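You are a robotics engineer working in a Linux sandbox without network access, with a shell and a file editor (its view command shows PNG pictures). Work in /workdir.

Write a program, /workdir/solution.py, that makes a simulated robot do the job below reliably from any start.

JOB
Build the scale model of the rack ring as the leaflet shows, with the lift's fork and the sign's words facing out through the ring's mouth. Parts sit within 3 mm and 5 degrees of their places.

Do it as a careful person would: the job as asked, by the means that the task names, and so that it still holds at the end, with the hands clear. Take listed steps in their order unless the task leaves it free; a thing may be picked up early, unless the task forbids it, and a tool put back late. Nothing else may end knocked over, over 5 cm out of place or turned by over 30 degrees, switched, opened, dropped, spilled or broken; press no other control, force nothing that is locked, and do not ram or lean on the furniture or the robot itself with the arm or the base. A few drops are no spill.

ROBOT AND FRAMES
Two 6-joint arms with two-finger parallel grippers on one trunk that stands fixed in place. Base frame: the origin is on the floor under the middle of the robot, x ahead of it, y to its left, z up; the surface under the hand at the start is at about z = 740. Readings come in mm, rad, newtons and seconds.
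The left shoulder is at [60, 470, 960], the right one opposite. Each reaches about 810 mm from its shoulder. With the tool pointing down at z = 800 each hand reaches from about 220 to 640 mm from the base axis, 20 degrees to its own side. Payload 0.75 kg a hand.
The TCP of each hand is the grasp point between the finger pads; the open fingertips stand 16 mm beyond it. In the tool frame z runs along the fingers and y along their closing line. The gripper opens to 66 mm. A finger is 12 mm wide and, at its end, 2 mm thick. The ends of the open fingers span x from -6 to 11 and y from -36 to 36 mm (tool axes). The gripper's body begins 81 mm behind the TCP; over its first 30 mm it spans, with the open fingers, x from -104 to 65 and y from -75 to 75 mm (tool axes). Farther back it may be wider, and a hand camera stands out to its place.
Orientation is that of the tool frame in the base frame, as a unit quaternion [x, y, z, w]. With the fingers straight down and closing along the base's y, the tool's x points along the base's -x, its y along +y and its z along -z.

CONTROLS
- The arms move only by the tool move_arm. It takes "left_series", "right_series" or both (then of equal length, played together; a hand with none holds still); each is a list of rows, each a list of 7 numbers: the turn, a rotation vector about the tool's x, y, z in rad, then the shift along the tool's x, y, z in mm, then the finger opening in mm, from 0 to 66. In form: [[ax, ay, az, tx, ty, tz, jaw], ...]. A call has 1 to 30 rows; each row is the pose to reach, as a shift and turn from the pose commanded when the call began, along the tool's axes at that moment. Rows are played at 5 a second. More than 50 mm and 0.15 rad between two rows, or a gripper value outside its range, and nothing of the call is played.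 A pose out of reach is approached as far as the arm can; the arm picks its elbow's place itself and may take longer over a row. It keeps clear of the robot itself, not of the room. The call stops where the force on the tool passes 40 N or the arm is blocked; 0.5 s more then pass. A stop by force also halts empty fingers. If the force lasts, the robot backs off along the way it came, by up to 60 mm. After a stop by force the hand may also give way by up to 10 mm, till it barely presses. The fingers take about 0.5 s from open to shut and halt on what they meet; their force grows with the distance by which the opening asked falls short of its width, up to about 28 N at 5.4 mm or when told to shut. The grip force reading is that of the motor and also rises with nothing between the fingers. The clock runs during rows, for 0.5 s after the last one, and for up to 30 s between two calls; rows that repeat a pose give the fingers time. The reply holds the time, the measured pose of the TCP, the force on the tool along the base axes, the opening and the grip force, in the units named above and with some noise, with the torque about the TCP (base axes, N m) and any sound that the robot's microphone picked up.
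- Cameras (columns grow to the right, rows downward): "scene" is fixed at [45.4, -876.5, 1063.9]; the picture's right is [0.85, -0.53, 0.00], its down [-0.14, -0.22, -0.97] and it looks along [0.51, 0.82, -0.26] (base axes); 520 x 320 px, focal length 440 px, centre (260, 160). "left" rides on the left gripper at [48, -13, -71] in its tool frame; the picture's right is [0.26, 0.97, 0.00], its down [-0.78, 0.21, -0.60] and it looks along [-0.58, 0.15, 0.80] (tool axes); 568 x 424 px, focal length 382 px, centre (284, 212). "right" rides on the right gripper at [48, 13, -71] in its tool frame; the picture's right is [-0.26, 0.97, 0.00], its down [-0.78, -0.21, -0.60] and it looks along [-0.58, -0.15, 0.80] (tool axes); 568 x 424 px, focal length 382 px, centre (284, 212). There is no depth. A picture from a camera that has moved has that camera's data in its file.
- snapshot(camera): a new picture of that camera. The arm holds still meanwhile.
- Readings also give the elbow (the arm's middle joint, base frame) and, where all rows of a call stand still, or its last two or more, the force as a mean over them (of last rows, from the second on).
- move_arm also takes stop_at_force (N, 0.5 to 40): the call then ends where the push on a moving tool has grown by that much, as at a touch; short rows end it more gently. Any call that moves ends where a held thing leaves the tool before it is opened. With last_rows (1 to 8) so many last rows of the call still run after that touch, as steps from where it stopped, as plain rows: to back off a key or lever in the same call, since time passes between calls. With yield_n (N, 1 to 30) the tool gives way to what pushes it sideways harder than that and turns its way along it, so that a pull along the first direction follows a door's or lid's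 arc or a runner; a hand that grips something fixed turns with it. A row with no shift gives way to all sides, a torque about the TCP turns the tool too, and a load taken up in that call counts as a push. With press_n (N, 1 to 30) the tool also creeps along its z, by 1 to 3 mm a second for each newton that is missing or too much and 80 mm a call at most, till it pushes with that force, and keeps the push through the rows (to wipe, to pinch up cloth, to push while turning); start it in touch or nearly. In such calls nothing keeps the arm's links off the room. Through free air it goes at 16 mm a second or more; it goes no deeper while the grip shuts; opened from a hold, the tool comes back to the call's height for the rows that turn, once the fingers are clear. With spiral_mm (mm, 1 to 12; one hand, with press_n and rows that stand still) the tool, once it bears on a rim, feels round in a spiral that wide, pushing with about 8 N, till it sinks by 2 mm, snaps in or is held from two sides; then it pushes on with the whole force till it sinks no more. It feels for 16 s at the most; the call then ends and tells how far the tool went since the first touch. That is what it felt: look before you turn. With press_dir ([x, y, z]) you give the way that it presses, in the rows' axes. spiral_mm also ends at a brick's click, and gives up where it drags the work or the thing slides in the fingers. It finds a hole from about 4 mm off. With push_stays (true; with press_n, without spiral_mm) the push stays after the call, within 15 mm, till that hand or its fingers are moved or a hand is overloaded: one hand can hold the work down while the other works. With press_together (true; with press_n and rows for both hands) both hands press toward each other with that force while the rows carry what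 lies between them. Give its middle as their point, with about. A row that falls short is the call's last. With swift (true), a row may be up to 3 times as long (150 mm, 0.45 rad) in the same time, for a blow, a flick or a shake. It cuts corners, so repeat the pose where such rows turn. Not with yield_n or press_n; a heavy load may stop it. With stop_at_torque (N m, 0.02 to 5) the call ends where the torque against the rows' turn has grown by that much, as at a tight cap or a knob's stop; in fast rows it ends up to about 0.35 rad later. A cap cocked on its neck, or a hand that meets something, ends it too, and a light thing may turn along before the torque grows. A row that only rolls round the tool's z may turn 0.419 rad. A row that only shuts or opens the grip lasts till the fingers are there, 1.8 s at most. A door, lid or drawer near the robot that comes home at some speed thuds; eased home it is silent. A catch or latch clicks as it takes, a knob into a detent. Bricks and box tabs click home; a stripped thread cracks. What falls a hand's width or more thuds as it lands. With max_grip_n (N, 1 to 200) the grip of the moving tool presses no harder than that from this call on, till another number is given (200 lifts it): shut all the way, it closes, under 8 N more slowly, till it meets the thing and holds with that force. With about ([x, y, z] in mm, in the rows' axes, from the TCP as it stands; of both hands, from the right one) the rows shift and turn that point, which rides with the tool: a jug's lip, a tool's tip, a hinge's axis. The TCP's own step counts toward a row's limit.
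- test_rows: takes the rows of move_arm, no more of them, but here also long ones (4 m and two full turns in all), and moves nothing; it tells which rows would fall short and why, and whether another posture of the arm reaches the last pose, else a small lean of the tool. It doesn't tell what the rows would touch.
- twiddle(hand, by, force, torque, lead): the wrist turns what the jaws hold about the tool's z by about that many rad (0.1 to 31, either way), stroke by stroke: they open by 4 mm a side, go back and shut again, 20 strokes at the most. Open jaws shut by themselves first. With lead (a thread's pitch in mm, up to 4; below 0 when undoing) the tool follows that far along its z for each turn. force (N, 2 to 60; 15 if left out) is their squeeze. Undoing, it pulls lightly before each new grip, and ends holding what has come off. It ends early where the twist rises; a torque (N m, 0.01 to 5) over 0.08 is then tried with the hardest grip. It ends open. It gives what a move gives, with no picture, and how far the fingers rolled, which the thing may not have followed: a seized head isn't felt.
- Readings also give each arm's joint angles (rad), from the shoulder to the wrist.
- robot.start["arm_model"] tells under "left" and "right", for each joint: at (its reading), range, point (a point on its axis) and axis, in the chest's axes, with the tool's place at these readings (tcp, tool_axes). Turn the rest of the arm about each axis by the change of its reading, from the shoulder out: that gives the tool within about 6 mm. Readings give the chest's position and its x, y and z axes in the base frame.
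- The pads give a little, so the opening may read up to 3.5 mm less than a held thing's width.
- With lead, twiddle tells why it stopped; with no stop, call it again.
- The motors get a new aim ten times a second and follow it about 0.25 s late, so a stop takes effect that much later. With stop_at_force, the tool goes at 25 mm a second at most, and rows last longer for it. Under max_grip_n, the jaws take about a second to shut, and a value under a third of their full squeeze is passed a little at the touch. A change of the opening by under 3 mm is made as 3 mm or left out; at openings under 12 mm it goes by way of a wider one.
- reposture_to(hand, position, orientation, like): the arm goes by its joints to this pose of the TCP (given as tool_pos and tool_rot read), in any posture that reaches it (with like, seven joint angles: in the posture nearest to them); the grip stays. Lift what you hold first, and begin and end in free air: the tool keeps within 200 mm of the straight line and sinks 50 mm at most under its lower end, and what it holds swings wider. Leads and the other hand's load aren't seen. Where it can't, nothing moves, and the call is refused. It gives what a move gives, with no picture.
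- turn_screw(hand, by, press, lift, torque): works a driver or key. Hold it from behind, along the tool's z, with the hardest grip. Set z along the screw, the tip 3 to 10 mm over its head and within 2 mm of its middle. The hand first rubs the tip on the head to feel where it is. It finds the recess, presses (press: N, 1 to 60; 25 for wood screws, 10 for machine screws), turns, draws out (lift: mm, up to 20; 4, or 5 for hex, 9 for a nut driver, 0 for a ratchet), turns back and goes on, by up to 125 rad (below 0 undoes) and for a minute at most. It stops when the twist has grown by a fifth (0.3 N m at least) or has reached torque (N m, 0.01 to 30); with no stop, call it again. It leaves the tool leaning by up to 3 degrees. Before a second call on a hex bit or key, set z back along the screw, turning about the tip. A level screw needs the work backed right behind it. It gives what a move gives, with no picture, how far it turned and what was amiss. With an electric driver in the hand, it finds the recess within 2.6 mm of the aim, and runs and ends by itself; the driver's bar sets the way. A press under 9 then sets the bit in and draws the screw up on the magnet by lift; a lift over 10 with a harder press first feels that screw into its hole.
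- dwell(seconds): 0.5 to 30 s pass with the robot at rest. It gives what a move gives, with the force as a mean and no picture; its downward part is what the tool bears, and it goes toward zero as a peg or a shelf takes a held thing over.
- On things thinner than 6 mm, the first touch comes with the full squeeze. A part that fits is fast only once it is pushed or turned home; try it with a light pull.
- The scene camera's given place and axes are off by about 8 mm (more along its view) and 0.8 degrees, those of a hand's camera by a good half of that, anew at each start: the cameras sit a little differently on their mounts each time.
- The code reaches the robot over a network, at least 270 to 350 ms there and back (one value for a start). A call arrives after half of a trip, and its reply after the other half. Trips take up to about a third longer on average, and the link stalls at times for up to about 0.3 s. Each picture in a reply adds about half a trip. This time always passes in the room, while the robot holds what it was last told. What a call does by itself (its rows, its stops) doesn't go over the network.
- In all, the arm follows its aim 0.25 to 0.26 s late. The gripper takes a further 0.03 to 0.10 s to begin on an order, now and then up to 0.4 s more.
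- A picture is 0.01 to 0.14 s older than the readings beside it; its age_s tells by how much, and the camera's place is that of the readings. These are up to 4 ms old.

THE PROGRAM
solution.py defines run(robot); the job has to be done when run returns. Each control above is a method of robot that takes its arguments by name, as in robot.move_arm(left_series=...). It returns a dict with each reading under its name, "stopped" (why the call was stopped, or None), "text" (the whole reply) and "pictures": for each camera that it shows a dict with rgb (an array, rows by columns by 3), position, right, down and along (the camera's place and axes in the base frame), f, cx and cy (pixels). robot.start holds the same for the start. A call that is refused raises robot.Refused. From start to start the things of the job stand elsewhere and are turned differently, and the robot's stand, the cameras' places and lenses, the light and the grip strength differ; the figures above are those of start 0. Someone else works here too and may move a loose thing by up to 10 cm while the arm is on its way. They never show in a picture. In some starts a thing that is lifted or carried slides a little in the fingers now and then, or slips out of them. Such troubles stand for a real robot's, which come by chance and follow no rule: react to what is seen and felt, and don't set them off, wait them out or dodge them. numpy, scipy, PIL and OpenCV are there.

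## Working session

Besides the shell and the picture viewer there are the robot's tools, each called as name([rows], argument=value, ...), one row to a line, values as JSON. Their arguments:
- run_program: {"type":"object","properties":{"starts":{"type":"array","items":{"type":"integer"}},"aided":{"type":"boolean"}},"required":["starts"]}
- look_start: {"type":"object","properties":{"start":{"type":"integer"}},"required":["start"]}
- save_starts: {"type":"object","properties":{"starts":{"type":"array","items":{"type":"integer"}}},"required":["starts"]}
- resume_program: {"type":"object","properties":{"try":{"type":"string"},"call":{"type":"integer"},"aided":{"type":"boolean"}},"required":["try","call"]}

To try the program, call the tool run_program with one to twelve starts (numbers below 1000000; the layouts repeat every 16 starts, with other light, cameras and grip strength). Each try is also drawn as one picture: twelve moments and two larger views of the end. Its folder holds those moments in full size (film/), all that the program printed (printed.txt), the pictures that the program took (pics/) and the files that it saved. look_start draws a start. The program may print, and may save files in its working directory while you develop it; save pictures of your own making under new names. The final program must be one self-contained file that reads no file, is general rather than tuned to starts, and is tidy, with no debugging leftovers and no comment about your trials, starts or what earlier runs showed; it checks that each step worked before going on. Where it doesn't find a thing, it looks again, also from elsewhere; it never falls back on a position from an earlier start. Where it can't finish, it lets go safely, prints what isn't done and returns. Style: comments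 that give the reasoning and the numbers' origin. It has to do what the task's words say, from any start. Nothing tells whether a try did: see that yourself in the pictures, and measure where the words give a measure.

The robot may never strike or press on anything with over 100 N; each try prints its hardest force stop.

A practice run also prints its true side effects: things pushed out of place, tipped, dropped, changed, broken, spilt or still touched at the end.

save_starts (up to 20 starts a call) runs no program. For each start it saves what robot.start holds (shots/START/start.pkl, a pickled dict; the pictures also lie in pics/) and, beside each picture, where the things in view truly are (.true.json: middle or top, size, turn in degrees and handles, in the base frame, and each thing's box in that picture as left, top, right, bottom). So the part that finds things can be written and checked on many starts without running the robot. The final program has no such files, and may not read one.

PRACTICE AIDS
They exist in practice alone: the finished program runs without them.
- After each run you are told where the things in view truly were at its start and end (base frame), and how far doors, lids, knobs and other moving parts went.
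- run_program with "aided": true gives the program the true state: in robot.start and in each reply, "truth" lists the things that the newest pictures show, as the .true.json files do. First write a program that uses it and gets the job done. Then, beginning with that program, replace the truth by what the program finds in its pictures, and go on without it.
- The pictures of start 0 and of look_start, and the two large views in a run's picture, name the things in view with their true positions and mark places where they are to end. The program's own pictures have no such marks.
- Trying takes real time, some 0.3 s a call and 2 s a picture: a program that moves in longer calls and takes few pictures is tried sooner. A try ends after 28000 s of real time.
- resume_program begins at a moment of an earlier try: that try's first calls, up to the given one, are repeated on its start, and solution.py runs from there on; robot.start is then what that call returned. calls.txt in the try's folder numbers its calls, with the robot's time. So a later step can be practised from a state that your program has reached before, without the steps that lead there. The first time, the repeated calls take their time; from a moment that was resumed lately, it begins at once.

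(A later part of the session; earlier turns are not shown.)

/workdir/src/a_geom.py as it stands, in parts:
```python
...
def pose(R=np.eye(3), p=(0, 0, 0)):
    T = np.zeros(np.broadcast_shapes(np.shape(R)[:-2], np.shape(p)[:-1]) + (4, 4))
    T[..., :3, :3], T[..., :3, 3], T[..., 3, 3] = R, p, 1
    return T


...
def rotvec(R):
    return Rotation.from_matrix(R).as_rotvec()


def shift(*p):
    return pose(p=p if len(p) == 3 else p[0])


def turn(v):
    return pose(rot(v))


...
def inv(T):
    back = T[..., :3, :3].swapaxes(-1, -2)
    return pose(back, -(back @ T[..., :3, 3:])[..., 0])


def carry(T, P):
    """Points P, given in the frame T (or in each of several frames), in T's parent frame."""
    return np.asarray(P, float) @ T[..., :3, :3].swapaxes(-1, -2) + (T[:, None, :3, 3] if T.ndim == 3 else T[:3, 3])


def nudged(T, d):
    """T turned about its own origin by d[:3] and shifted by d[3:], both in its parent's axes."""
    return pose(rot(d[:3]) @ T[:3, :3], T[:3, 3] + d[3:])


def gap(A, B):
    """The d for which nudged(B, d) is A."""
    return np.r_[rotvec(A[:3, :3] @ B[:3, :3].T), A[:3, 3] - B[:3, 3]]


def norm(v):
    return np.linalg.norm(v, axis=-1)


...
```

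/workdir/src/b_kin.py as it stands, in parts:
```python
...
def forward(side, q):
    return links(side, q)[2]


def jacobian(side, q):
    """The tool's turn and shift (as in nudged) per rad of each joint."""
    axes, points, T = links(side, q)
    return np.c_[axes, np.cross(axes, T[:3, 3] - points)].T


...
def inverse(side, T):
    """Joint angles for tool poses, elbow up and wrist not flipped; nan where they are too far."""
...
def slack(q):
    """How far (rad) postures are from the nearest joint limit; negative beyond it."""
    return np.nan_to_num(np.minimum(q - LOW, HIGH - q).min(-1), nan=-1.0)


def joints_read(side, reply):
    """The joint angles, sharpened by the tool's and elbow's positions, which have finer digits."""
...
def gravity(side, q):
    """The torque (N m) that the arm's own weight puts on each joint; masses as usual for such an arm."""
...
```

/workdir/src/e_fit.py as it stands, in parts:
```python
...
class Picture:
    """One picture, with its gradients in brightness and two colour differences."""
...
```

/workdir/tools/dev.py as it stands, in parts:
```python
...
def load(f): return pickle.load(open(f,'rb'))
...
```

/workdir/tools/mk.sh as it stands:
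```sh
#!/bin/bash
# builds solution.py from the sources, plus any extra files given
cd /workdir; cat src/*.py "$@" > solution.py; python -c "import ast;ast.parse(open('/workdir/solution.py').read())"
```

```bash
cd /workdir && cat > src/h_arm.py <<'E'
# ======================================================================================
# Driving a soft arm
# ======================================================================================

class Trouble(Exception):
    """A step that didn't work out."""


OPEN = 66.0
# Measured from readings against commands, per joint: the sag (rad per N m of weight), the lag that
# friction usually leaves (rad) and the most that it leaves in free air, and the stiffness (N m per rad).
SAG = np.array([0, 2.7, 2.7, 9, 9, 0]) / 1000
USUAL_LAG = np.array([5.5, 11.5, 7.5, 3, 3.5, 4.5]) / 1000
MOST_LAG = np.array([13, 21, 17, 14, 16, 24]) / 1000
STIFFNESS = np.array([80, 80, 80, 10, 10, 10.0])
LEVER = 280.0  # mm that one rad of turn counts for, so that both row limits are met alike


def span(A, B):
    """How far apart tool poses are, in mm of shift or its worth in turn."""
    cosine = ((A[..., :3, :3] * B[..., :3, :3]).sum((-1, -2)) - 1) / 2
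    return np.maximum(norm(A[..., :3, 3] - B[..., :3, 3]), LEVER * np.arccos(cosine.clip(-1, 1)))


def timed(side, Q, pace):
    """One posture per row along Q, at most pace mm apart, starting and ending gently."""
    T = forward(side, Q)
    steps = np.maximum(span(T[1:], T[:-1]), LEVER * np.abs(np.diff(Q, axis=0)).max(1) * 0.7) + 1e-6
    done = np.cumsum(steps) - steps / 2
    speed = np.minimum(pace, np.sqrt(2 * 14 * np.minimum(done, steps.sum() - done)))  # 14 mm per row squared
    clock = np.r_[0, np.cumsum(steps / speed)]
    ticks = np.linspace(0, clock[-1], int(np.ceil(clock[-1])) + 1)[1:]
    return np.stack([np.interp(ticks, clock, q) for q in Q.T], 1)


class Arm:
    """Postures are true ones: the joint readings plus the offsets that the calibration finds."""

    def __init__(self, robot, side):
        self.robot, self.side = robot, side
        self.offset, self.bias = np.zeros(6), np.zeros(6)
        self.load = self.hold = None  # the held Thing, and its pose in the tool's frame
        self.jaw, self.aim = OPEN, None  # as commanded
        self.note(robot.start)
        self.mount = inv(self.tool()) @ Picture(robot.start["pictures"][side]).given

    def note(self, reply):
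        self.read, self.width = joints_read(self.side, reply), reply[self.side + "_width"]
        if self.load:
            self.load.T = self.tool() @ self.hold

    def posture(self):
        return self.read + self.offset

    def tool(self):
        return forward(self.side, self.posture())

    def solve(self, T):
        Q = inverse(self.side, T)
        if np.min(slack(Q)) < -0.06:
            raise Trouble("the pose is out of reach")
        return Q

    def sag(self, q):
        return SAG * gravity(self.side, q) + self.bias

    def rest(self):
        """Put the command where the arm is. Rows are relative to it, and no reading tells it."""
        self.aim = self.read - self.sag(self.read)
        T = forward(self.side, self.aim)
        self.note(self.robot.reposture_to(hand=self.side, position=T[:3, 3], like=np.insert(self.aim, 2, 0),
                                          orientation=Rotation.from_matrix(T[:3, :3]).as_quat()))

    def send(self, aims, jaws):
        """Play commanded postures as rows."""
        rows = [(self.aim, self.jaw)]
        for aim, jaw in zip(aims, np.broadcast_to(jaws, len(aims))):
            last = rows[-1][0]
            parts = 1 + int(span(forward(self.side, aim), forward(self.side, last)) / 41)
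            rows += [(last + (aim - last) * (k + 1) / parts, float(jaw)) for k in range(parts)]
        for batch in (rows[k:k + 30] for k in range(1, len(rows), 30)):
            moves = inv(forward(self.side, self.aim)) @ forward(self.side, np.array([aim for aim, _ in batch]))
            series = [[*rotvec(M[:3, :3]), *M[:3, 3], jaw] for M, (_, jaw) in zip(moves, batch)]
            reply = self.robot.move_arm(**{self.side + "_series": np.array(series)})
            self.aim, self.jaw = batch[-1]
            self.note(reply)
            if reply["stopped"] or "as far as the arm can" in reply["text"]:
                self.rest()
                raise Trouble(f"the {self.side} arm was stopped: {reply['stopped'] or 'out of reach'}")

    def play(self, Q, jaw=None, force=None, still=0):
        """Run through postures. Each joint's command leads it by its sag and by its friction's lag.

        A joint that sticks keeps its lead, so repeating a step pushes harder till it comes.
        force (N, base axes) is added at the TCP; still is the number of rows to rest at the end."""
        lag = np.clip(self.read - self.aim - self.sag(self.read), -MOST_LAG, MOST_LAG)
        aims, anchor, way = [], self.read, np.zeros(6)
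        for q in np.atleast_2d(Q) - self.offset:
            moves = np.abs(q - anchor) > 5e-4
            way, anchor = np.where(moves, np.sign(q - anchor), way), np.where(moves, q, anchor)
            lead = (0.7 + 0.3 * (np.abs(q - self.read) > 0.012)) * USUAL_LAG
            lag = np.where(moves, -way * np.maximum(-way * lag, lead), lag)
            aims.append(q - self.sag(q) - lag)
            if force is not None:
                aims[-1] = aims[-1] + jacobian(self.side, q)[3:].T @ force / 1000 / STIFFNESS
        start = self.read
        self.send(aims + aims[-1:] * still, self.jaw if jaw is None else jaw)
        if force is None:  # long moves show how far the middle of the friction band is from the sag as reckoned
            off = self.read - self.aim - self.sag(self.read) + way * USUAL_LAG
            self.bias += 0.15 * off.clip(-0.01, 0.01) * (np.abs(self.read - start) > 0.03)

    def line(self, T, start=None):
        """Postures along the straight way to a tool pose."""
        start = self.tool() if start is None else start
        d = gap(T, start)
        return self.solve(np.array([nudged(start, d * u) for u in np.linspace(0, 1, 3 + int(span(T, start) / 4))]))

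    def glide(self, T, pace, **options):
        self.play(timed(self.side, self.line(T), pace), **options)

    def settle(self, T, within, point=(0, 0, 0), tries=8):
        """Nudge the tool till a point of it is so near (mm) its place; each nudge lands within about 0.5 mm."""
        for _ in range(tries):
            here = self.tool()
            miss = (carry(T, point) - carry(here, point)) * [1, 1, 0.5]
            if max(norm(miss), 50 * norm(gap(T, here)[:3])) < within:
                return
            self.play(self.solve(T))

    def grip(self, jaw):
        """Work the fingers, with every joint's command mid-band so that nothing springs."""
        aim = self.read - self.sag(self.read)
        self.send([aim], self.jaw)
        self.send([aim] * 4, np.r_[np.linspace(min(self.jaw, OPEN) or self.width, jaw, 4)[1:], jaw])


E
cat > tools/x_servo.py <<'E'


import pickle
def run(robot):
    np.set_printoptions(precision=1,suppress=True,linewidth=200)
    rng=np.random.default_rng(0)
    down=pose(np.diag([-1.,1,-1])); u=np.r_[[1000]*3,1,1,1]
    LOG=[]
    for side,poses in (('right',[shift(380,-330,930)@down, shift(420,-60,950)@turn(np.array([0.5,-0.3,0]))@down, shift(600,-300,930)@turn(np.array([0.1,-0.6,0]))@down]),):
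        a=Arm(robot,side); a.rest()
        for T in poses:
            a.play(timed(side,np.linspace(a.posture(),a.solve(T),40),38))
            print(side,'travel',gap(a.tool(),T)*u,'bias',a.bias*1000)
            for rep in range(2):
                for k in range(6):
                    a.play(a.solve(T)); print('  nudge',gap(a.tool(),T)*u,(a.read-a.aim-a.sag(a.read))*1000)
                for k in range(1,5):
                    T=shift(0,0,-3)@T; a.glide(T,2); print('  down ',gap(a.tool(),T)*u,(a.read-a.aim-a.sag(a.read))*1000)
                T=shift(1,1,12)@T; a.glide(T,6); print('  up   ',gap(a.tool(),T)*u,(a.read-a.aim-a.sag(a.read))*1000)
        # press on the table with shut fingers
        a.grip(0); print('width',a.width)
        for lean in (0,0.7):
            T=shift(440,-520,860)@turn(np.array([0,-lean,0]))@down
            a.play(timed(side,np.linspace(a.posture(),a.solve(shift(0,0,80)@T),40),38)); a.glide(shift(0,0,-60)@T,15); T=shift(0,0,-60)@T
            for k in range(30):
                z=a.tool()[2,3]; T=shift(0,0,z-4-T[2,3])@T; a.glide(T,2); print('  step',a.tool()[2,3].round(1),gap(a.tool(),T)*u,(a.read-a.aim-a.sag(a.read))*1000)
                if a.tool()[2,3]>z-0.7: break
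            T=a.tool(); q=a.posture()
            for F in (2,4,6,10):
                aim=q-a.offset-a.sag(q)+jacobian(side,q)[3:].T@(-Z*F)/1000/STIFFNESS
                a.send([aim]*2,0); r=robot.dwell(seconds=0.5); print('  press',F,gap(a.tool(),T)*u,r[side+'_contact_force'])
            a.glide(shift(0,0,100)@T,15)
E
tools/mk.sh tools/x_servo.py
```

```text
(no output)
```

run_program(starts=[6], aided=true)

```text
start 6: the program crashed; ended at 132 s after 96 calls; force stops 0; side effects: none; picture: runs/010_start6/film.png
truly, at the start (base frame, mm): model board middle [416.0, 24.0, 750.0], turned -94.0 degrees; red footed rack section middle [365.0, 425.0, 800.0], turned -22.0 degrees; rack section middle [275.0, 298.0, 794.0], turned 146.0 degrees; rack section middle [412.0, 287.0, 794.0], turned 90.0 degrees; rack section middle [559.0, 307.0, 794.0], turned 8.0 degrees; green footed rack section middle [600.0, -355.0, 800.0], turned 149.0 degrees; model pedestal middle [354.0, -180.0, 753.0], turned -91.0 degrees; model lift mast middle [457.0, -230.0, 788.0], turned -90.0 degrees; model lift fork middle [328.0, -447.0, 749.0], turned 146.0 degrees; model bin middle [580.0, -157.0, 748.0], turned 84.0 degrees; model tie beam middle [430.0, -383.0, 744.0], turned 116.0 degrees; model sign middle [519.0, -230.0, 760.0], turned -90.0 degrees
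truly, at the end (base frame, mm): model board middle [416.0, 24.0, 750.0], turned -94.0 degrees; red footed rack section middle [365.0, 425.0, 800.0], turned -22.0 degrees; rack section middle [275.0, 298.0, 794.0], turned 146.0 degrees; rack section middle [412.0, 287.0, 794.0], turned 90.0 degrees; rack section middle [559.0, 307.0, 794.0], turned 8.0 degrees; green footed rack section middle [600.0, -355.0, 800.0], turned 149.0 degrees; model pedestal middle [354.0, -180.0, 753.0], turned -91.0 degrees; model lift mast middle [457.0, -230.0, 788.0], turned -90.0 degrees; model lift fork middle [328.0, -447.0, 749.0], turned 146.0 degrees; model tie beam middle [430.0, -383.0, 744.0], turned 116.0 degrees; model sign middle [519.0, -230.0, 760.0], turned -90.0 degrees
 [ 4.2 -2.   2.7  0.2  0.6 -0.9] [-5.6 -7.7 -6.8  0.5 -5.4 -3. ]
  down  [-3.7  9.   3.1 -1.6 -0.6 -1.5] [ -6.2  -8.   -5.3   7.7   2.1 -12.1]
  up    [ 0.3  7.8  0.7 -1.3 -0.1 -3.5] [-6.7 14.7 11.9  3.3 -4.3 -0.6]
width 0.0
  step 793.5 [ 0.3  1.7  4.3 -0.6 -1.  -1.3] [ -6.6  -7.6   6.3   2.2   1.4 -10.2]
  step 790.7 [-4.5 -6.5 -0.   1.9 -1.   1.3] [-6.6 -9.8 -8.2 -3.1  1.  -6.4]
  step 786.8 [ 3.5 -0.9  5.5  0.3  0.7  0. ] [-6.6 -9.6 -8.8  2.2  2.4 -6.1]
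  step 782.8 [ 1.9 -0.9  3.3  0.2  0.4 -0. ] [ -6.4  -9.4  -9.    5.2   1.9 -11.5]
  step 778.0 [ 1.9  3.   4.  -0.3  0.6 -0.8] [ -5.8  -6.8 -10.    7.5   4.1 -16.7]
  step 773.3 [ 0.6  4.1 -5.8 -0.6 -0.6 -0.6] [  2.   -5.7 -11.2   7.7   7.2 -12.8]
  step 768.3 [-3.5 -1.9  3.  -0.  -0.9 -1. ] [-4.6 -6.4 -9.5  2.6  1.5  3.2]
  step 764.5 [-0.9  2.6  4.1 -0.8  0.   0.1] [-4.2 -9.   6.6 -4.1  4.6  1.1]
  step 760.5 [ 0.7 -4.1 -0.7  1.9  0.2 -0. ] [-3.7 -6.8  2.  -2.1  2.9 -3.5]
  step 756.6 [ 0.5 -4.6 -0.1  2.   0.4  0.1] [-2.7 -6.4 -9.5  3.9  1.  -3.7]
  step 755.6 [-0.9 -7.1  2.8  1.9  0.2  3. ] [  4.9 -15.1 -11.2   4.    3.8  -5.7]
  step 755.7 [ 0.1 -8.3  3.7  1.8  0.1  4.1] [  5.  -25.5 -11.5   6.    6.3 -10.9]
  press 2 [ 0.7  0.5 -1.2 -0.1  0.1  0.1] [-1.9, 0.8, 8.3]
  press 4 [ 0.7  0.7  0.8 -0.1  0.  -0. ] [-2.2, 0.9, 12.3]
  press 6 [ 0.7  1.   0.7  0.1 -0.1 -0.1] [0.0, -0.3, 17.3]
  press 10 [-0.8  1.2  1.   0.2 -0.2 -0.3] [0.9, 0.2, 29.3]
Traceback (most recent call last):
  File "solution.py", line 1015, in run
    a.play(timed(side,np.linspace(a.posture(),a.solve(shift(0,0,80)@T),40),38)); a.glide(shift(0,0,-60)@T,15); T=shift(0,0,-60)@T
                                                                                 ~~~~~~~^^^^^^^^^^^^^^^^^^^^^
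  File "solution.py", line 974, in glide
    self.play(timed(self.side, self.line(T), pace), **options)
                               ~~~~~~~~~^^^
  File "solution.py", line 971, in line
    return self.solve(np.array([nudged(start, d * u) for u in np.linspace(0, 1, 3 + int(span(T, start) / 4))]))
           ~~~~~~~~~~^^^^^^^^^^^^^^^^^^^^^^^^^^^^^^^^^^^^^^^^^^^^^^^^^^^^^^^^^^^^^^^^^^^^^^^^^^^^^^^^^^^^^^^^^^
  File "solution.py", line 916, in solve
    raise Trouble("the pose is out of reach")
<run_path>.Trouble: the pose is out of reach
```

```bash
cd /workdir && cat $(ls -d runs/* | tail -1)/printed.txt | head -120
```

```text
right travel [ 2.2 -5.5 -2.1 -0.4 -0.4  1.6] bias [-0.1 -1.1  0.6  0.  -0.3  0.2]
  nudge [-1.8  3.7  3.  -2.  -1.3  0.5] [ -5.  -13.3  10.1   1.8   2.2   1.7]
  nudge [-3.6  7.7  3.7 -0.5 -0.6 -0.8] [-5.9 -9.3  8.   1.5  9.2 -7.6]
  nudge [ 0.3 -5.2  2.7  1.3  0.1  0.7] [-6.3  8.  -7.6 -0.5  6.7 -9.9]
  nudge [ 1.6  1.6  0.9 -0.9 -0.  -0.8] [ -6.6   7.1  -3.5   0.2  -4.8 -12. ]
  nudge [-2.7 11.   1.2 -2.6 -0.7 -1.2] [ -6.5  -7.6   9.4   4.3   1.8 -14.1]
  nudge [-1.9 -1.9 -9.   0.4  0.3 -0.5] [-4.9 -6.   9.2  1.5  0.1 -2.3]
  down  [ 3.4 -3.2  1.9  0.4  0.9 -0.1] [ 4.7 -8.4 -4.4 -0.1 -2.4  1.2]
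  down  [-2.1 -0.5 -1.7  1.2 -0.4 -0.5] [ 3.6 -4.7 -8.3 -0.3  2.1 -1.5]
  down  [ 1.2  2.1 -1.3 -0.1  0.1 -0.2] [-4.5 -7.1 -8.8  0.1  3.4  2.9]
  down  [ 1.3  1.4  2.4  0.3  0.1 -0.6] [-5.5 -5.7 -9.5  4.1  2.6 -1.4]
  up    [-3.   0.1  0.9 -0.6 -0.9 -0.2] [-5.6  9.8 10.4  1.  -3.4 -2.8]
  nudge [-1.1  3.7 -0.1 -0.2  0.3  0.4] [-4.9 -6.4  6.7 -1.6  2.6 -2.2]
  nudge [-0.2  4.7 -0.9 -0.2  0.4  0.6] [ 4.1  9.8 -9.8  4.   9.7  3.5]
  nudge [ 3.2 -7.1  0.   1.1  0.6 -0.7] [ 4.3  9.9 -7.4  4.  -0.6  3.7]
  nudge [-1.2  2.8 -0.5 -0.4 -0.1  0.3] [ 4.3 10.1  4.   4.1  1.6  4.2]
  nudge [ 1.7 -4.1 -1.   1.2  0.2  0.7] [ 3.7  9.9 -7.6  3.9  0.4  4.6]
  nudge [-4.8 -1.4  1.9  0.5 -1.   0.5] [-4.1  9.9 -9.4 -1.5  0.1  4.7]
  down  [-0.6  1.   3.8 -0.  -0.1  0. ] [ -4.3  -7.6 -10.1  -2.3   4.9   0.7]
  down  [ 2.4  2.5  2.5 -1.1  0.3 -0.5] [-4.  -9.1 -6.7  1.4  3.9 -6.9]
  down  [ 3.   0.   0.5 -0.2  0.6 -0.7] [-3.8 -8.7 -4.6  5.2  0.2 -8.7]
  down  [-1.3  3.3  0.3  0.3  0.8 -1.1] [-2.2 -3.2 -8.5  5.4  3.8 -7.5]
  up    [-4.9  4.5 -0.8  0.1 -0.6 -0.8] [-2.3 15.7  4.9  2.5  0.3 -5.5]
right travel [-0.5  7.2 -4.1 -2.6  0.8 -2.1] bias [ 0.6 -1.   1.3 -0.1  0.1  1.7]
  nudge [ 1.6  2.8 -2.6 -1.9  1.9 -0.5] [ 9.4  8.8 12.  -6.1 -4.1 14. ]
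  nudge [ 0.3 -1.   0.4  1.4 -0.4  1.1] [ 6.6  9.4  7.5 -4.9 -0.6 10.5]
  nudge [ 2.9 -4.4 -1.1  1.9 -0.4  0.8] [-6.8  9.5 -6.3  3.3 -1.4 -6.8]
  nudge [-2.6  0.9  2.2 -0.9 -0.4 -1.5] [-6.   9.7 -2.   3.4 -4.1 -8.9]
  nudge [-1.   3.5  0.1 -0.7 -0.7 -1.5] [  3.3   9.6   9.6   6.7  -4.8 -11.3]
  nudge [-3.6 -0.8  1.9  0.  -1.  -0.3] [ -4.7   8.7  11.1   4.4  -3.1 -13.2]
  down  [ 1.5 -2.2  2.   0.6  0.6  1.2] [-5.  -7.8 -9.2 -1.2  3.8  0.5]
  down  [ 4.2 -3.7  2.   0.1  0.3  1.8] [ -5.2 -11.5  -8.1   1.2   1.   -4.3]
  down  [ 0.5  0.7  3.  -0.9 -0.1 -0.3] [ -4.9 -12.7  -4.9   6.3   1.3  -9.7]
  down  [ 1.7  2.5  1.1 -0.7  0.4 -0.7] [ -4.6 -11.9  -3.7  12.    1.1 -13.6]
  up    [-11.6   3.7  -0.8   0.2  -0.9  -5. ] [-4.2 16.3  7.7  2.9 -1.9 -8. ]
  nudge [ 4.3 -8.7  3.   0.9  1.   2.8] [-3.5 13.9  4.5 -3.8 -0.9  0.3]
  nudge [ 7.   0.1  0.5 -0.5  1.2  2. ] [  4.5 -10.5  -6.3   3.4  -3.6  -6.2]
  nudge [-3.2 -1.6  0.7 -0.2 -1.5 -1.1] [  3.6 -12.5   0.2   0.9  -6.7  -7.7]
  nudge [-8.   7.4  0.1 -1.1 -1.8 -4.2] [-4.8 -9.5 11.5 -1.9 -4.7 -8.7]
  nudge [ 2.4  2.9 -2.2  0.2  0.3 -1.6] [-5.5 11.2 12.4  3.  -1.3 -9.8]
  nudge [ 3.9  1.4 -2.8  0.5  0.8 -0.5] [-5.7 13.7 11.2  6.9 -5.7 -9.1]
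  down  [-0.4 -8.6  7.2  0.3 -0.  -0.5] [-5.6 -8.7 -0.8  6.5 -6.  -7.1]
  down  [-0.2  3.2 -3.7 -1.2 -0.3  1.1] [ -4.  -12.4  -4.   -4.9  -2.    1.4]
  down  [ 2.   0.7  0.7 -0.5  0.9  1. ] [  5.3 -12.9  -7.4  -3.4   5.2   3.7]
  down  [-0.9  1.6  0.8  0.2 -0.1 -1.2] [  4.5 -10.4  -7.7  -1.    5.1   0.7]
  up    [-9.   2.3 -0.7  0.8 -0.6 -0.8] [-4.1 15.7  1.2 -6.6  5.7  2.4]
right travel [ 4.  -6.1 -0.8  1.  -0.2  1.6] bias [ 0.4 -1.3  0.2  0.2  1.4  1.5]
  nudge [-2.  -2.   1.8  0.8 -0.6 -0.2] [ -5.3 -11.7   6.6   3.6  -4.4  -6.1]
  nudge [-1.7  4.7 -1.1 -1.4 -0.9 -1.9] [-5.7  7.4  0.7 -2.9 -4.5 -4.9]
  nudge [ 0.7  2.9 -0.4 -1.4 -0.  -1.6] [-5.2 -9.1 11.7 -2.2 -7.2  4.5]
  nudge [-5.7  5.5  8.6 -0.7  0.3  0.8] [  4.1  -9.8   7.4   8.3   3.5 -10.5]
  nudge [ 2.8 -5.3 -0.7  0.8  0.1  0.4] [  3.7 -10.1  -3.9   7.4  -3.3  -8.4]
  nudge [-3.1 -3.8  0.4  0.4 -1.   0.2] [  2.8 -11.    7.5  -8.1  -7.    5.1]
  down  [ 6.9  0.  -5.5 -0.3  0.2  0.9] [ -4.2 -13.3  -4.3  -3.7   2.    1.1]
  down  [-1.4  2.1  3.8 -0.   0.7 -1.6] [-3.4 -9.8 -6.1  4.2  1.8 -1.5]
  down  [-0.6 -3.1  8.3  0.2  0.5 -1.2] [  3.2  -8.7  -2.5   8.8  -6.2 -14.5]
  down  [-3.5  4.9 -2.4 -0.4 -1.3 -1.9] [ -5.   -6.4  -4.4   5.7  -3.2 -12. ]
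  up    [-4.3  8.5 -4.5 -0.6 -0.4 -4.6] [ -3.8  18.9   8.  -10.   -1.3  14.2]
  nudge [  4.8 -14.1  11.3   1.1   2.2   4.8] [ 4.8 12.2  8.1 -2.1 -7.4 -0.2]
  nudge [ 1.2 -4.4  3.1  0.5  0.1  2.1] [  3.9 -11.    7.4   5.4  -9.  -10.6]
  nudge [-0.9  6.6 -8.4 -1.2 -1.6 -1.1] [ -4.8 -11.8  -2.7   1.4  -3.1  -0.9]
  nudge [ 1.7 -1.7 -1.5 -0.2  0.3 -0.6] [ -4.  -12.    8.7  -4.2  -2.6   7.9]
  nudge [-1.7 -1.1  8.2 -0.1  1.  -1.5] [ 4.7 -9.9 11.  -1.2 -8.5 -1.4]
  nudge [-1.3  0.3  4.8  0.9  0.6  0.8] [  4.4  10.2   4.3   6.8  -4.  -12.3]
  down  [ 1.8 -9.5  2.8  2.   0.2  2. ] [  3.3  -8.3  -8.2   6.8  -3.4 -15.7]
  down  [-1.7 -6.7 -6.8  1.4 -1.4  1.3] [-4.7 -8.8 -9.4 -6.3 -0.1 -1.6]
  down  [ 4.2 -2.   2.7  0.2  0.6 -0.9] [-5.6 -7.7 -6.8  0.5 -5.4 -3. ]
  down  [-3.7  9.   3.1 -1.6 -0.6 -1.5] [ -6.2  -8.   -5.3   7.7   2.1 -12.1]
  up    [ 0.3  7.8  0.7 -1.3 -0.1 -3.5] [-6.7 14.7 11.9  3.3 -4.3 -0.6]
width 0.0
  step 793.5 [ 0.3  1.7  4.3 -0.6 -1.  -1.3] [ -6.6  -7.6   6.3   2.2   1.4 -10.2]
  step 790.7 [-4.5 -6.5 -0.   1.9 -1.   1.3] [-6.6 -9.8 -8.2 -3.1  1.  -6.4]
  step 786.8 [ 3.5 -0.9  5.5  0.3  0.7  0. ] [-6.6 -9.6 -8.8  2.2  2.4 -6.1]
  step 782.8 [ 1.9 -0.9  3.3  0.2  0.4 -0. ] [ -6.4  -9.4  -9.    5.2   1.9 -11.5]
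  step 778.0 [ 1.9  3.   4.  -0.3  0.6 -0.8] [ -5.8  -6.8 -10.    7.5   4.1 -16.7]
  step 773.3 [ 0.6  4.1 -5.8 -0.6 -0.6 -0.6] [  2.   -5.7 -11.2   7.7   7.2 -12.8]
  step 768.3 [-3.5 -1.9  3.  -0.  -0.9 -1. ] [-4.6 -6.4 -9.5  2.6  1.5  3.2]
  step 764.5 [-0.9  2.6  4.1 -0.8  0.   0.1] [-4.2 -9.   6.6 -4.1  4.6  1.1]
  step 760.5 [ 0.7 -4.1 -0.7  1.9  0.2 -0. ] [-3.7 -6.8  2.  -2.1  2.9 -3.5]
  step 756.6 [ 0.5 -4.6 -0.1  2.   0.4  0.1] [-2.7 -6.4 -9.5  3.9  1.  -3.7]
  step 755.6 [-0.9 -7.1  2.8  1.9  0.2  3. ] [  4.9 -15.1 -11.2   4.    3.8  -5.7]
  step 755.7 [ 0.1 -8.3  3.7  1.8  0.1  4.1] [  5.  -25.5 -11.5   6.    6.3 -10.9]
  press 2 [ 0.7  0.5 -1.2 -0.1  0.1  0.1] [-1.9, 0.8, 8.3]
  press 4 [ 0.7  0.7  0.8 -0.1  0.  -0. ] [-2.2, 0.9, 12.3]
  press 6 [ 0.7  1.   0.7  0.1 -0.1 -0.1] [0.0, -0.3, 17.3]
  press 10 [-0.8  1.2  1.   0.2 -0.2 -0.3] [0.9, 0.2, 29.3]
Traceback (most recent call last):
  File "solution.py", line 1015, in run
    a.play(timed(side,np.linspace(a.posture(),a.solve(shift(0,0,80)@T),40),38)); a.glide(shift(0,0,-60)@T,15); T=shift(0,0,-60)@T
                                                                                 ~~~~~~~^^^^^^^^^^^^^^^^^^^^^
  File "solution.py", line 974, in glide
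    self.play(timed(self.side, self.line(T), pace), **options)
                               ~~~~~~~~~^^^
  File "solution.py", line 971, in line
    return self.solve(np.array([nudged(start, d * u) for u in np.linspace(0, 1, 3 + int(span(T, start) / 4))]))
           ~~~~~~~~~~^^^^^^^^^^^^^^^^^^^^^^^^^^^^^^^^^^^^^^^^^^^^^^^^^^^^^^^^^^^^^^^^^^^^^^^^^^^^^^^^^^^^^^^^^^
  File "solution.py", line 916, in solve
    raise Trouble("the pose is out of reach")
<run_path>.Trouble: the pose is out of reach
```

```bash
cd /workdir && cat > tools/x_fric.py <<'E'


import pickle
def run(robot):
    LOG=[]; cmd={}
    def repo(side,q):
        T=forward(side,q); r=robot.reposture_to(hand=side,position=T[:3,3].tolist(),orientation=Rotation.from_matrix(T[:3,:3]).as_quat().tolist(),like=[q[0],q[1],0.0,*q[2:]]); cmd[side]=q; return r
    def rows(side,Q):
        M=inv(forward(side,cmd[side]))@forward(side,np.atleast_2d(Q)); return [[*map(float,rotvec(m[:3,:3])),*map(float,m[:3,3]),66.0] for m in M]
    def play(tag,**Q):
        r=robot.move_arm(**{s+'_series':rows(s,Q[s]) for s in Q})
        for s in Q: cmd[s]=np.atleast_2d(Q[s])[-1]
        LOG.append(dict(tag=tag,clock=r['clock'],**{s:(cmd[s]-q0[s],joints_read(s,r)-q0[s]) for s in q0})); return r
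    down=pose(np.diag([-1.,1,-1]))
    q0={'left':inverse('left',shift(450,120,930)@turn(np.array([-0.3,-0.3,0]))@down),'right':inverse('right',shift(380,-330,960)@down)}
    for s in q0: r=repo(s,q0[s])
    e=np.eye(6)*1e-3; T=forward('right',q0['right'])
    for k in range(36): play('q6|z',left=q0['left']+e[5]*k,right=inverse('right',shift(0,0,-k)@T))
    for k in range(36): play('q5|x',left=q0['left']+e[5]*35+e[4]*k,right=inverse('right',shift(k*0.5,0,-35)@T))
    for k in range(6):
        play('out',left=q0['left']+np.linspace(0,1,4)[:,None]*np.array([1,0.2,0.2,1,1,1])*0.03,right=q0['right']+np.array([0.5,1,1,1])[:,None]*np.array([1,-1,-1,1,1,1])*0.03)
        play('back',left=q0['left']+np.linspace(1,0,4)[:,None]*np.array([1,0.2,0.2,1,1,1])*0.03,right=q0['right']+np.linspace(1,0,4)[:,None]*np.array([1,-1,-1,1,1,1])*0.03)
    pickle.dump((q0,LOG),open('fric.pkl','wb'))
E
tools/mk.sh tools/x_fric.py
```

```text
(no output)
```

run_program(starts=[6], aided=true)

```text
start 6: the program ran to its end; ended at 102 s after 86 calls; force stops 0; side effects: none; picture: runs/011_start6/film.png
truly, at the start (base frame, mm): model board middle [416.0, 24.0, 750.0], turned -94.0 degrees; red footed rack section middle [365.0, 425.0, 800.0], turned -22.0 degrees; rack section middle [275.0, 298.0, 794.0], turned 146.0 degrees; rack section middle [412.0, 287.0, 794.0], turned 90.0 degrees; rack section middle [559.0, 307.0, 794.0], turned 8.0 degrees; green footed rack section middle [600.0, -355.0, 800.0], turned 149.0 degrees; model pedestal middle [354.0, -180.0, 753.0], turned -91.0 degrees; model lift mast middle [457.0, -230.0, 788.0], turned -90.0 degrees; model lift fork middle [328.0, -447.0, 749.0], turned 146.0 degrees; model bin middle [580.0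, -157.0, 748.0], turned 84.0 degrees; model tie beam middle [430.0, -383.0, 744.0], turned 116.0 degrees; model sign middle [519.0, -230.0, 760.0], turned -90.0 degrees
truly, at the end (base frame, mm): model board middle [416.0, 24.0, 750.0], turned -94.0 degrees; red footed rack section middle [365.0, 425.0, 800.0], turned -22.0 degrees; rack section middle [275.0, 298.0, 794.0], turned 146.0 degrees; rack section middle [412.0, 287.0, 794.0], turned 90.0 degrees; rack section middle [559.0, 307.0, 794.0], turned 8.0 degrees; green footed rack section middle [600.0, -355.0, 800.0], turned 149.0 degrees; model pedestal middle [354.0, -180.0, 753.0], turned -91.0 degrees; model lift mast middle [457.0, -230.0, 788.0], turned -90.0 degrees; model lift fork middle [328.0, -447.0, 749.0], turned 146.0 degrees; model bin middle [580.0, -157.0, 748.0], turned 84.0 degrees; model tie beam middle [430.0, -383.0, 744.0], turned 116.0 degrees; model sign middle [519.0, -230.0, 760.0], turned -90.0 degrees; leaflet middle [744.0, -16.0, 873.0], turned -91.0 degrees
```

```bash
cd /workdir && python - <<'E'
exec(open('/workdir/tools/dev.py').read())
q0,LOG=load(sorted(glob.glob('runs/*/fric.pkl'))[-1])
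f=lambda v:' '.join(f'{x:5.1f}' for x in v*1000)
for k,l in enumerate(LOG):
    print(f"{l['tag']:5s}{k%36:3d}",f(l['left'][1]),' | cmd',f(l['right'][0][[1,2,4]]),' lag',f(l['right'][1]-l['right'][0]))
E
```

```text
q6|z   0   3.1  10.2  -1.3  -0.4  10.7   4.7  | cmd   0.0   0.0   0.0  lag   3.3  24.7  -2.4   2.4   6.2   3.0
q6|z   1   2.9  10.6  -0.7  -0.3  10.1   4.7  | cmd   1.1   2.2  -3.3  lag   3.6  22.6   0.8   2.3   4.5   2.6
q6|z   2   3.0  11.6  -1.0  -0.4  10.2   4.7  | cmd   2.2   4.4  -6.6  lag   3.4  21.1   0.8   2.5   3.8   2.6
q6|z   3   3.3  11.2   1.7  -0.3   7.5   4.7  | cmd   3.3   6.5  -9.8  lag   2.8  19.7   1.7   2.4   1.7   2.5
q6|z   4   3.2  11.3   2.0  -0.4   7.7   4.7  | cmd   4.4   8.7 -13.1  lag   2.8  18.3  -0.1   2.2   2.9   2.5
q6|z   5   3.2  11.5   2.1  -0.4   7.6   4.7  | cmd   5.6  10.8 -16.4  lag   2.9  16.9  -1.5   2.2   3.3   2.5
q6|z   6   3.0  12.2   2.4  -0.4   7.6   4.6  | cmd   6.7  13.0 -19.7  lag   2.9  15.7  -1.7   2.1   4.6   2.5
q6|z   7   2.9  12.4   2.6  -0.2   7.8   4.6  | cmd   7.9  15.1 -22.9  lag   2.9  14.7  -3.4   2.1   8.0   2.5
q6|z   8   2.8  12.1   3.6  -0.2   7.3   4.6  | cmd   9.0  17.2 -26.2  lag   2.9  13.6  -2.8   1.8   4.6   2.5
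q6|z   9   2.6  12.1   3.9  -0.4   9.5   6.6  | cmd  10.2  19.3 -29.5  lag   3.0  12.2  -0.9   1.9   4.4   2.5
q6|z  10   2.4  12.4   3.8  -0.4   9.4   6.6  | cmd  11.4  21.4 -32.8  lag   2.9  11.1  -1.4   1.9   5.4   2.5
q6|z  11   2.3  12.5   3.9  -0.5   9.4   6.6  | cmd  12.6  23.5 -36.1  lag   2.8  10.0   1.3   2.0   2.6   2.5
q6|z  12   1.9  12.9   3.8   0.8   9.5   6.4  | cmd  13.8  25.6 -39.3  lag   2.9   8.8  -0.1   2.0   5.0   2.5
q6|z  13   1.8  13.1   3.8   0.6   9.6   6.4  | cmd  15.0  27.6 -42.6  lag   2.6   7.4  -0.2   1.8   3.6   1.7
q6|z  14   1.7  13.2   3.8   0.8   9.5   6.7  | cmd  16.2  29.7 -45.9  lag   2.4   7.6  -0.8   1.8   2.2   1.6
q6|z  15   1.4  13.2   7.1  -0.3   0.7   9.6  | cmd  17.5  31.7 -49.2  lag   2.4   7.6  -2.0   1.6   4.6   1.6
q6|z  16   1.4  13.3   7.4  -0.3   0.8   9.6  | cmd  18.7  33.7 -52.4  lag   1.1   7.4  -2.5   1.8   4.5  -0.2
q6|z  17   1.7  13.5   8.0  -0.5   2.8  13.6  | cmd  20.0  35.8 -55.7  lag   1.3   5.9   0.6   1.6   3.4  -0.2
q6|z  18   1.5  13.4   8.1  -0.1   3.1  13.9  | cmd  21.2  37.8 -59.0  lag   0.8   5.3   1.4   1.3   4.0  -0.3
q6|z  19   1.5  13.6   8.1  -0.1   3.1  13.9  | cmd  22.5  39.8 -62.3  lag   1.1   4.6   1.8   1.4   3.3  -0.2
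q6|z  20   1.5  13.6   8.1  -0.1   3.1  13.9  | cmd  23.8  41.8 -65.6  lag   0.7   3.3   3.1   1.3   3.7  -0.3
q6|z  21   1.5  13.1   9.3  -0.1   2.6  13.9  | cmd  25.1  43.7 -68.8  lag   1.1   2.1   4.7   1.5   2.8  -0.2
q6|z  22   1.4  13.2   9.4  -0.2   2.6  13.9  | cmd  26.4  45.7 -72.1  lag   0.9   4.4   3.2   1.7   5.8  -0.3
q6|z  23   1.4  13.3   9.5  -0.2   2.6  13.9  | cmd  27.7  47.7 -75.4  lag   1.1   4.4   1.3   1.7   6.2  -0.2
q6|z  24   1.5  13.4   9.5  -0.4   2.6  15.6  | cmd  29.1  49.6 -78.7  lag   1.0   7.0  -0.6   1.5   4.9  -0.3
q6|z  25   1.5  13.5   9.7  -2.0  -1.0  23.8  | cmd  30.4  51.5 -82.0  lag   0.7   6.0   0.8   1.4   4.2  -0.3
q6|z  26   1.5  13.6  10.0  -2.1  -1.0  23.8  | cmd  31.8  53.5 -85.2  lag   0.5   7.1   0.3   1.5   5.5  -0.3
q6|z  27   1.4  14.0   9.5  -2.3   5.4  29.8  | cmd  33.1  55.4 -88.5  lag   0.5   6.1  -1.0   1.3   5.9  -0.3
q6|z  28   1.6  13.6  10.7  -2.2   2.2  29.5  | cmd  34.5  57.3 -91.8  lag   0.6   4.7   1.5   1.4   4.8  -0.3
q6|z  29   1.5  13.7  10.8  -2.3   2.3  29.5  | cmd  35.9  59.2 -95.1  lag   1.1   7.2  -0.3   1.6   5.0  -0.2
q6|z  30   1.4  13.9  10.5  -2.2   1.8  29.8  | cmd  37.3  61.1 -98.3  lag   0.7   5.7   2.0   1.4   4.4  -0.3
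q6|z  31   1.5  13.8  10.7  -2.5   2.0  29.5  | cmd  38.7  62.9 -101.6  lag   0.7   4.7   0.4   1.4   6.8  -0.3
q6|z  32   1.3  13.8  10.6  -2.3   1.9  29.8  | cmd  40.1  64.8 -104.9  lag   0.7   5.0  -1.6   1.6   9.9  -0.3
q6|z  33   1.1  13.2  11.4  -2.6  -1.3  36.6  | cmd  41.5  66.7 -108.2  lag   0.8   4.5  -1.1   1.4   6.2  -0.3
q6|z  34   1.4  13.3  11.4  -4.2  -1.4  36.9  | cmd  43.0  68.5 -111.5  lag   0.9   6.4  -2.7   1.4   5.8  -0.3
q6|z  35   1.6  13.4  11.5  -4.5  -3.3  36.5  | cmd  44.4  70.3 -114.7  lag   1.0   6.8  -3.9   1.4   6.1  -0.2
q5|x   0   1.5  13.5  11.6  -4.1  -3.1  36.9  | cmd  44.4  70.3 -114.7  lag   1.0   7.3  -3.8   1.4   6.3  -0.3
q5|x   1   1.0  13.8  10.9  -0.5   5.2  36.4  | cmd  45.8  68.6 -114.3  lag   1.5   5.9  -0.7   1.4   5.4   0.3
q5|x   2   1.0  13.6  10.9  -0.5   5.3  36.4  | cmd  47.1  66.8 -113.9  lag   1.8   4.8   1.6   1.3   3.2   0.8
q5|x   3   0.9  14.1   9.8  -0.5   5.7  36.4  | cmd  48.5  65.0 -113.5  lag   1.5   6.0   4.2   1.9   2.5   1.2
q5|x   4   0.9  14.1   9.8  -0.5   5.7  36.4  | cmd  49.9  63.2 -113.1  lag   2.1   7.9   6.2   1.8   2.2   1.8
q5|x   5   0.9  14.1   9.8  -0.5   3.8  36.8  | cmd  51.3  61.4 -112.7  lag   2.6   6.7   7.9   1.8   1.7   2.3
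q5|x   6   0.8  13.8  10.8  -0.5   3.3  36.7  | cmd  52.6  59.7 -112.3  lag   3.0  10.2   9.7   2.0   1.0   2.8
q5|x   7   0.9  13.8  10.9  -0.5   3.3  36.8  | cmd  54.0  57.9 -111.9  lag   3.5   9.9  10.0   2.0   1.2   3.4
q5|x   8   0.9  13.9  11.0  -0.5   3.2  36.8  | cmd  55.4  56.1 -111.4  lag   4.1   8.7  11.6   2.0   0.6   3.9
q5|x   9   1.1  14.6  10.8   2.5  10.4  36.9  | cmd  56.8  54.3 -111.0  lag   4.6   7.2  13.2   1.9   0.2   4.5
q5|x  10   1.2  14.6  10.6   2.3  12.4  36.5  | cmd  58.1  52.5 -110.6  lag   4.9   6.2  15.0   2.1  -0.5   3.4
q5|x  11   1.2  15.0   9.5   2.3  12.9  36.5  | cmd  59.5  50.7 -110.2  lag   5.7   7.7  15.7   2.0  -0.6   4.0
q5|x  12   1.2  14.9   9.4   2.3  12.9  36.5  | cmd  60.9  48.9 -109.8  lag   5.8  10.1  14.1   1.7  -1.0   4.5
q5|x  13   1.1  15.0   9.3   2.3  12.8  36.5  | cmd  62.3  47.1 -109.3  lag   6.3   8.6  15.6   1.6  -1.5   5.1
q5|x  14   0.8  14.9   9.2   4.0  12.6  36.3  | cmd  63.6  45.3 -108.9  lag   6.7   8.2  17.2   1.5  -2.3   5.6
q5|x  15   0.7  14.6   9.4   0.8  19.9  35.1  | cmd  65.0  43.5 -108.5  lag   7.3   7.5  17.1   1.8  -1.1   4.5
q5|x  16   0.8  14.6   8.8  -0.8  23.7  36.5  | cmd  66.4  41.7 -108.0  lag   6.9   8.2  17.3   2.3  -1.1   4.8
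q5|x  17   0.8  14.7   8.7  -0.8  23.6  36.4  | cmd  67.8  39.8 -107.6  lag   5.0   7.8  16.0   1.9  -0.1   4.1
q5|x  18   0.7  15.0   7.7  -0.9  24.1  36.4  | cmd  69.1  38.0 -107.2  lag   5.4   6.4  17.3   1.8  -0.6   4.7
q5|x  19   0.7  15.0   7.7  -0.9  24.1  36.4  | cmd  70.5  36.2 -106.7  lag   5.2   6.8  18.0   1.8  -0.9   3.1
q5|x  20   0.4  15.1   7.6  -1.1  23.8  36.4  | cmd  71.9  34.4 -106.3  lag   6.0   5.2  19.3   2.2  -1.3   4.0
q5|x  21   0.5  15.0   7.5  -1.1  23.8  36.4  | cmd  73.3  32.6 -105.8  lag   6.5   3.8  19.2   1.9   0.2   4.2
q5|x  22   0.4  14.9   7.3  -1.1  23.8  36.4  | cmd  74.6  30.8 -105.4  lag   6.6   6.9  16.4   1.9  -0.1   5.0
q5|x  23   0.5  15.0   7.2  -1.1  23.7  36.4  | cmd  76.0  28.9 -104.9  lag   6.5   5.4  15.4   1.6   2.9   5.5
q5|x  24   0.5  15.1   7.3  -1.1  23.7  36.4  | cmd  77.4  27.1 -104.5  lag   7.3   7.8  14.7   1.8   2.0   6.1
q5|x  25   0.5  15.1   7.3  -1.1  23.7  36.4  | cmd  78.8  25.3 -104.0  lag   7.9   6.7  15.2   1.6   1.6   6.6
q5|x  26   0.9  15.2   7.4   0.6  31.6  36.8  | cmd  80.1  23.4 -103.6  lag   8.2   6.6  16.5   1.7   1.2   5.1
q5|x  27   0.8  15.6   5.6   0.5  33.9  36.7  | cmd  81.5  21.6 -103.1  lag   8.7   5.1  16.7   1.8   1.0   6.0
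q5|x  28   0.2  15.6   5.2   1.0  33.8  34.9  | cmd  82.9  19.8 -102.7  lag   4.2   3.2  17.1   1.7   1.7   3.2
q5|x  29   0.1  16.0   4.7   1.0  33.9  34.9  | cmd  84.3  17.9 -102.2  lag   4.3   6.6  14.7   1.6   1.5   3.6
q5|x  30  -0.2  15.9   4.5   2.5  33.9  34.7  | cmd  85.7  16.1 -101.7  lag   4.7   5.7  15.0   1.6   2.8   4.1
q5|x  31  -0.3  16.6   4.0   2.5  33.8  34.7  | cmd  87.0  14.2 -101.3  lag   5.4   6.3  13.3   1.7   4.2   4.7
q5|x  32  -0.3  16.7   3.8   2.5  33.7  34.7  | cmd  88.4  12.4 -100.8  lag   5.5   5.4  14.1   1.5   4.2   5.1
q5|x  33   0.3  16.8   2.6  -4.3  46.2  36.4  | cmd  89.8  10.6 -100.3  lag   5.6   5.7  15.3   1.7   3.4   3.6
q5|x  34   0.1  16.7   2.1  -4.3  47.7  36.4  | cmd  91.2   8.7 -99.9  lag   5.7   5.5  15.6   1.4   3.5   4.0
q5|x  35   0.2  17.1   0.8  -4.3  48.1  36.4  | cmd  92.5   6.9 -99.4  lag   5.8   4.6  17.4   1.5   2.6   2.9
out    0  25.7  17.1   2.0  23.3  37.2  32.4  | cmd -30.0 -30.0  30.0  lag  -2.5  19.0  24.4  -0.6  -1.2   0.6
back   1   1.7  17.2   2.3   6.5  12.5  -0.4  | cmd   0.0   0.0   0.0  lag   7.1  -4.4   9.0   3.4   1.7   6.9
out    2  24.0  17.7   2.3  25.8  33.5  28.1  | cmd -30.0 -30.0  30.0  lag  -0.9  19.0  19.1  -0.7   0.4   2.5
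back   3   5.9  18.2   3.0  -1.1   6.0   6.4  | cmd   0.0   0.0   0.0  lag   4.7  -1.1   4.7   2.3   2.3   4.9
out    4  23.4  18.5   3.7  25.7  30.2  27.6  | cmd -30.0 -30.0  30.0  lag  -6.8  22.5  12.4  -3.8   3.6  -4.1
back   5   2.3  18.3   4.3   4.4  14.7  -0.4  | cmd   0.0   0.0   0.0  lag   6.3   6.0  -0.3  -0.5   4.1   5.0
out    6  26.3  20.2   2.4  25.5  33.6  29.7  | cmd -30.0 -30.0  30.0  lag  -6.4  20.6  20.9  -3.9  -1.3  -6.0
back   7   4.2  20.1   3.8  -2.3   9.3   6.7  | cmd   0.0   0.0   0.0  lag   3.3   3.6   2.3   2.9   2.5  -0.7
out    8  25.0  20.9   2.0  21.5  35.5  29.6  | cmd -30.0 -30.0  30.0  lag  -2.3  25.0  18.9   1.0  -5.0  -2.3
back   9   4.6  20.1   3.9  -0.8   5.3  11.4  | cmd   0.0   0.0   0.0  lag   4.6   6.8   3.2   3.2  -2.9   2.8
out   10  24.1  20.8   2.7  26.0  28.6  25.7  | cmd -30.0 -30.0  30.0  lag  -4.8  24.4  17.9  -0.3  -5.0  -4.3
back  11   4.5  20.4   4.1  -2.4   7.7   4.7  | cmd   0.0   0.0   0.0  lag   4.9   7.7  -2.0   3.5   2.3   2.0
```

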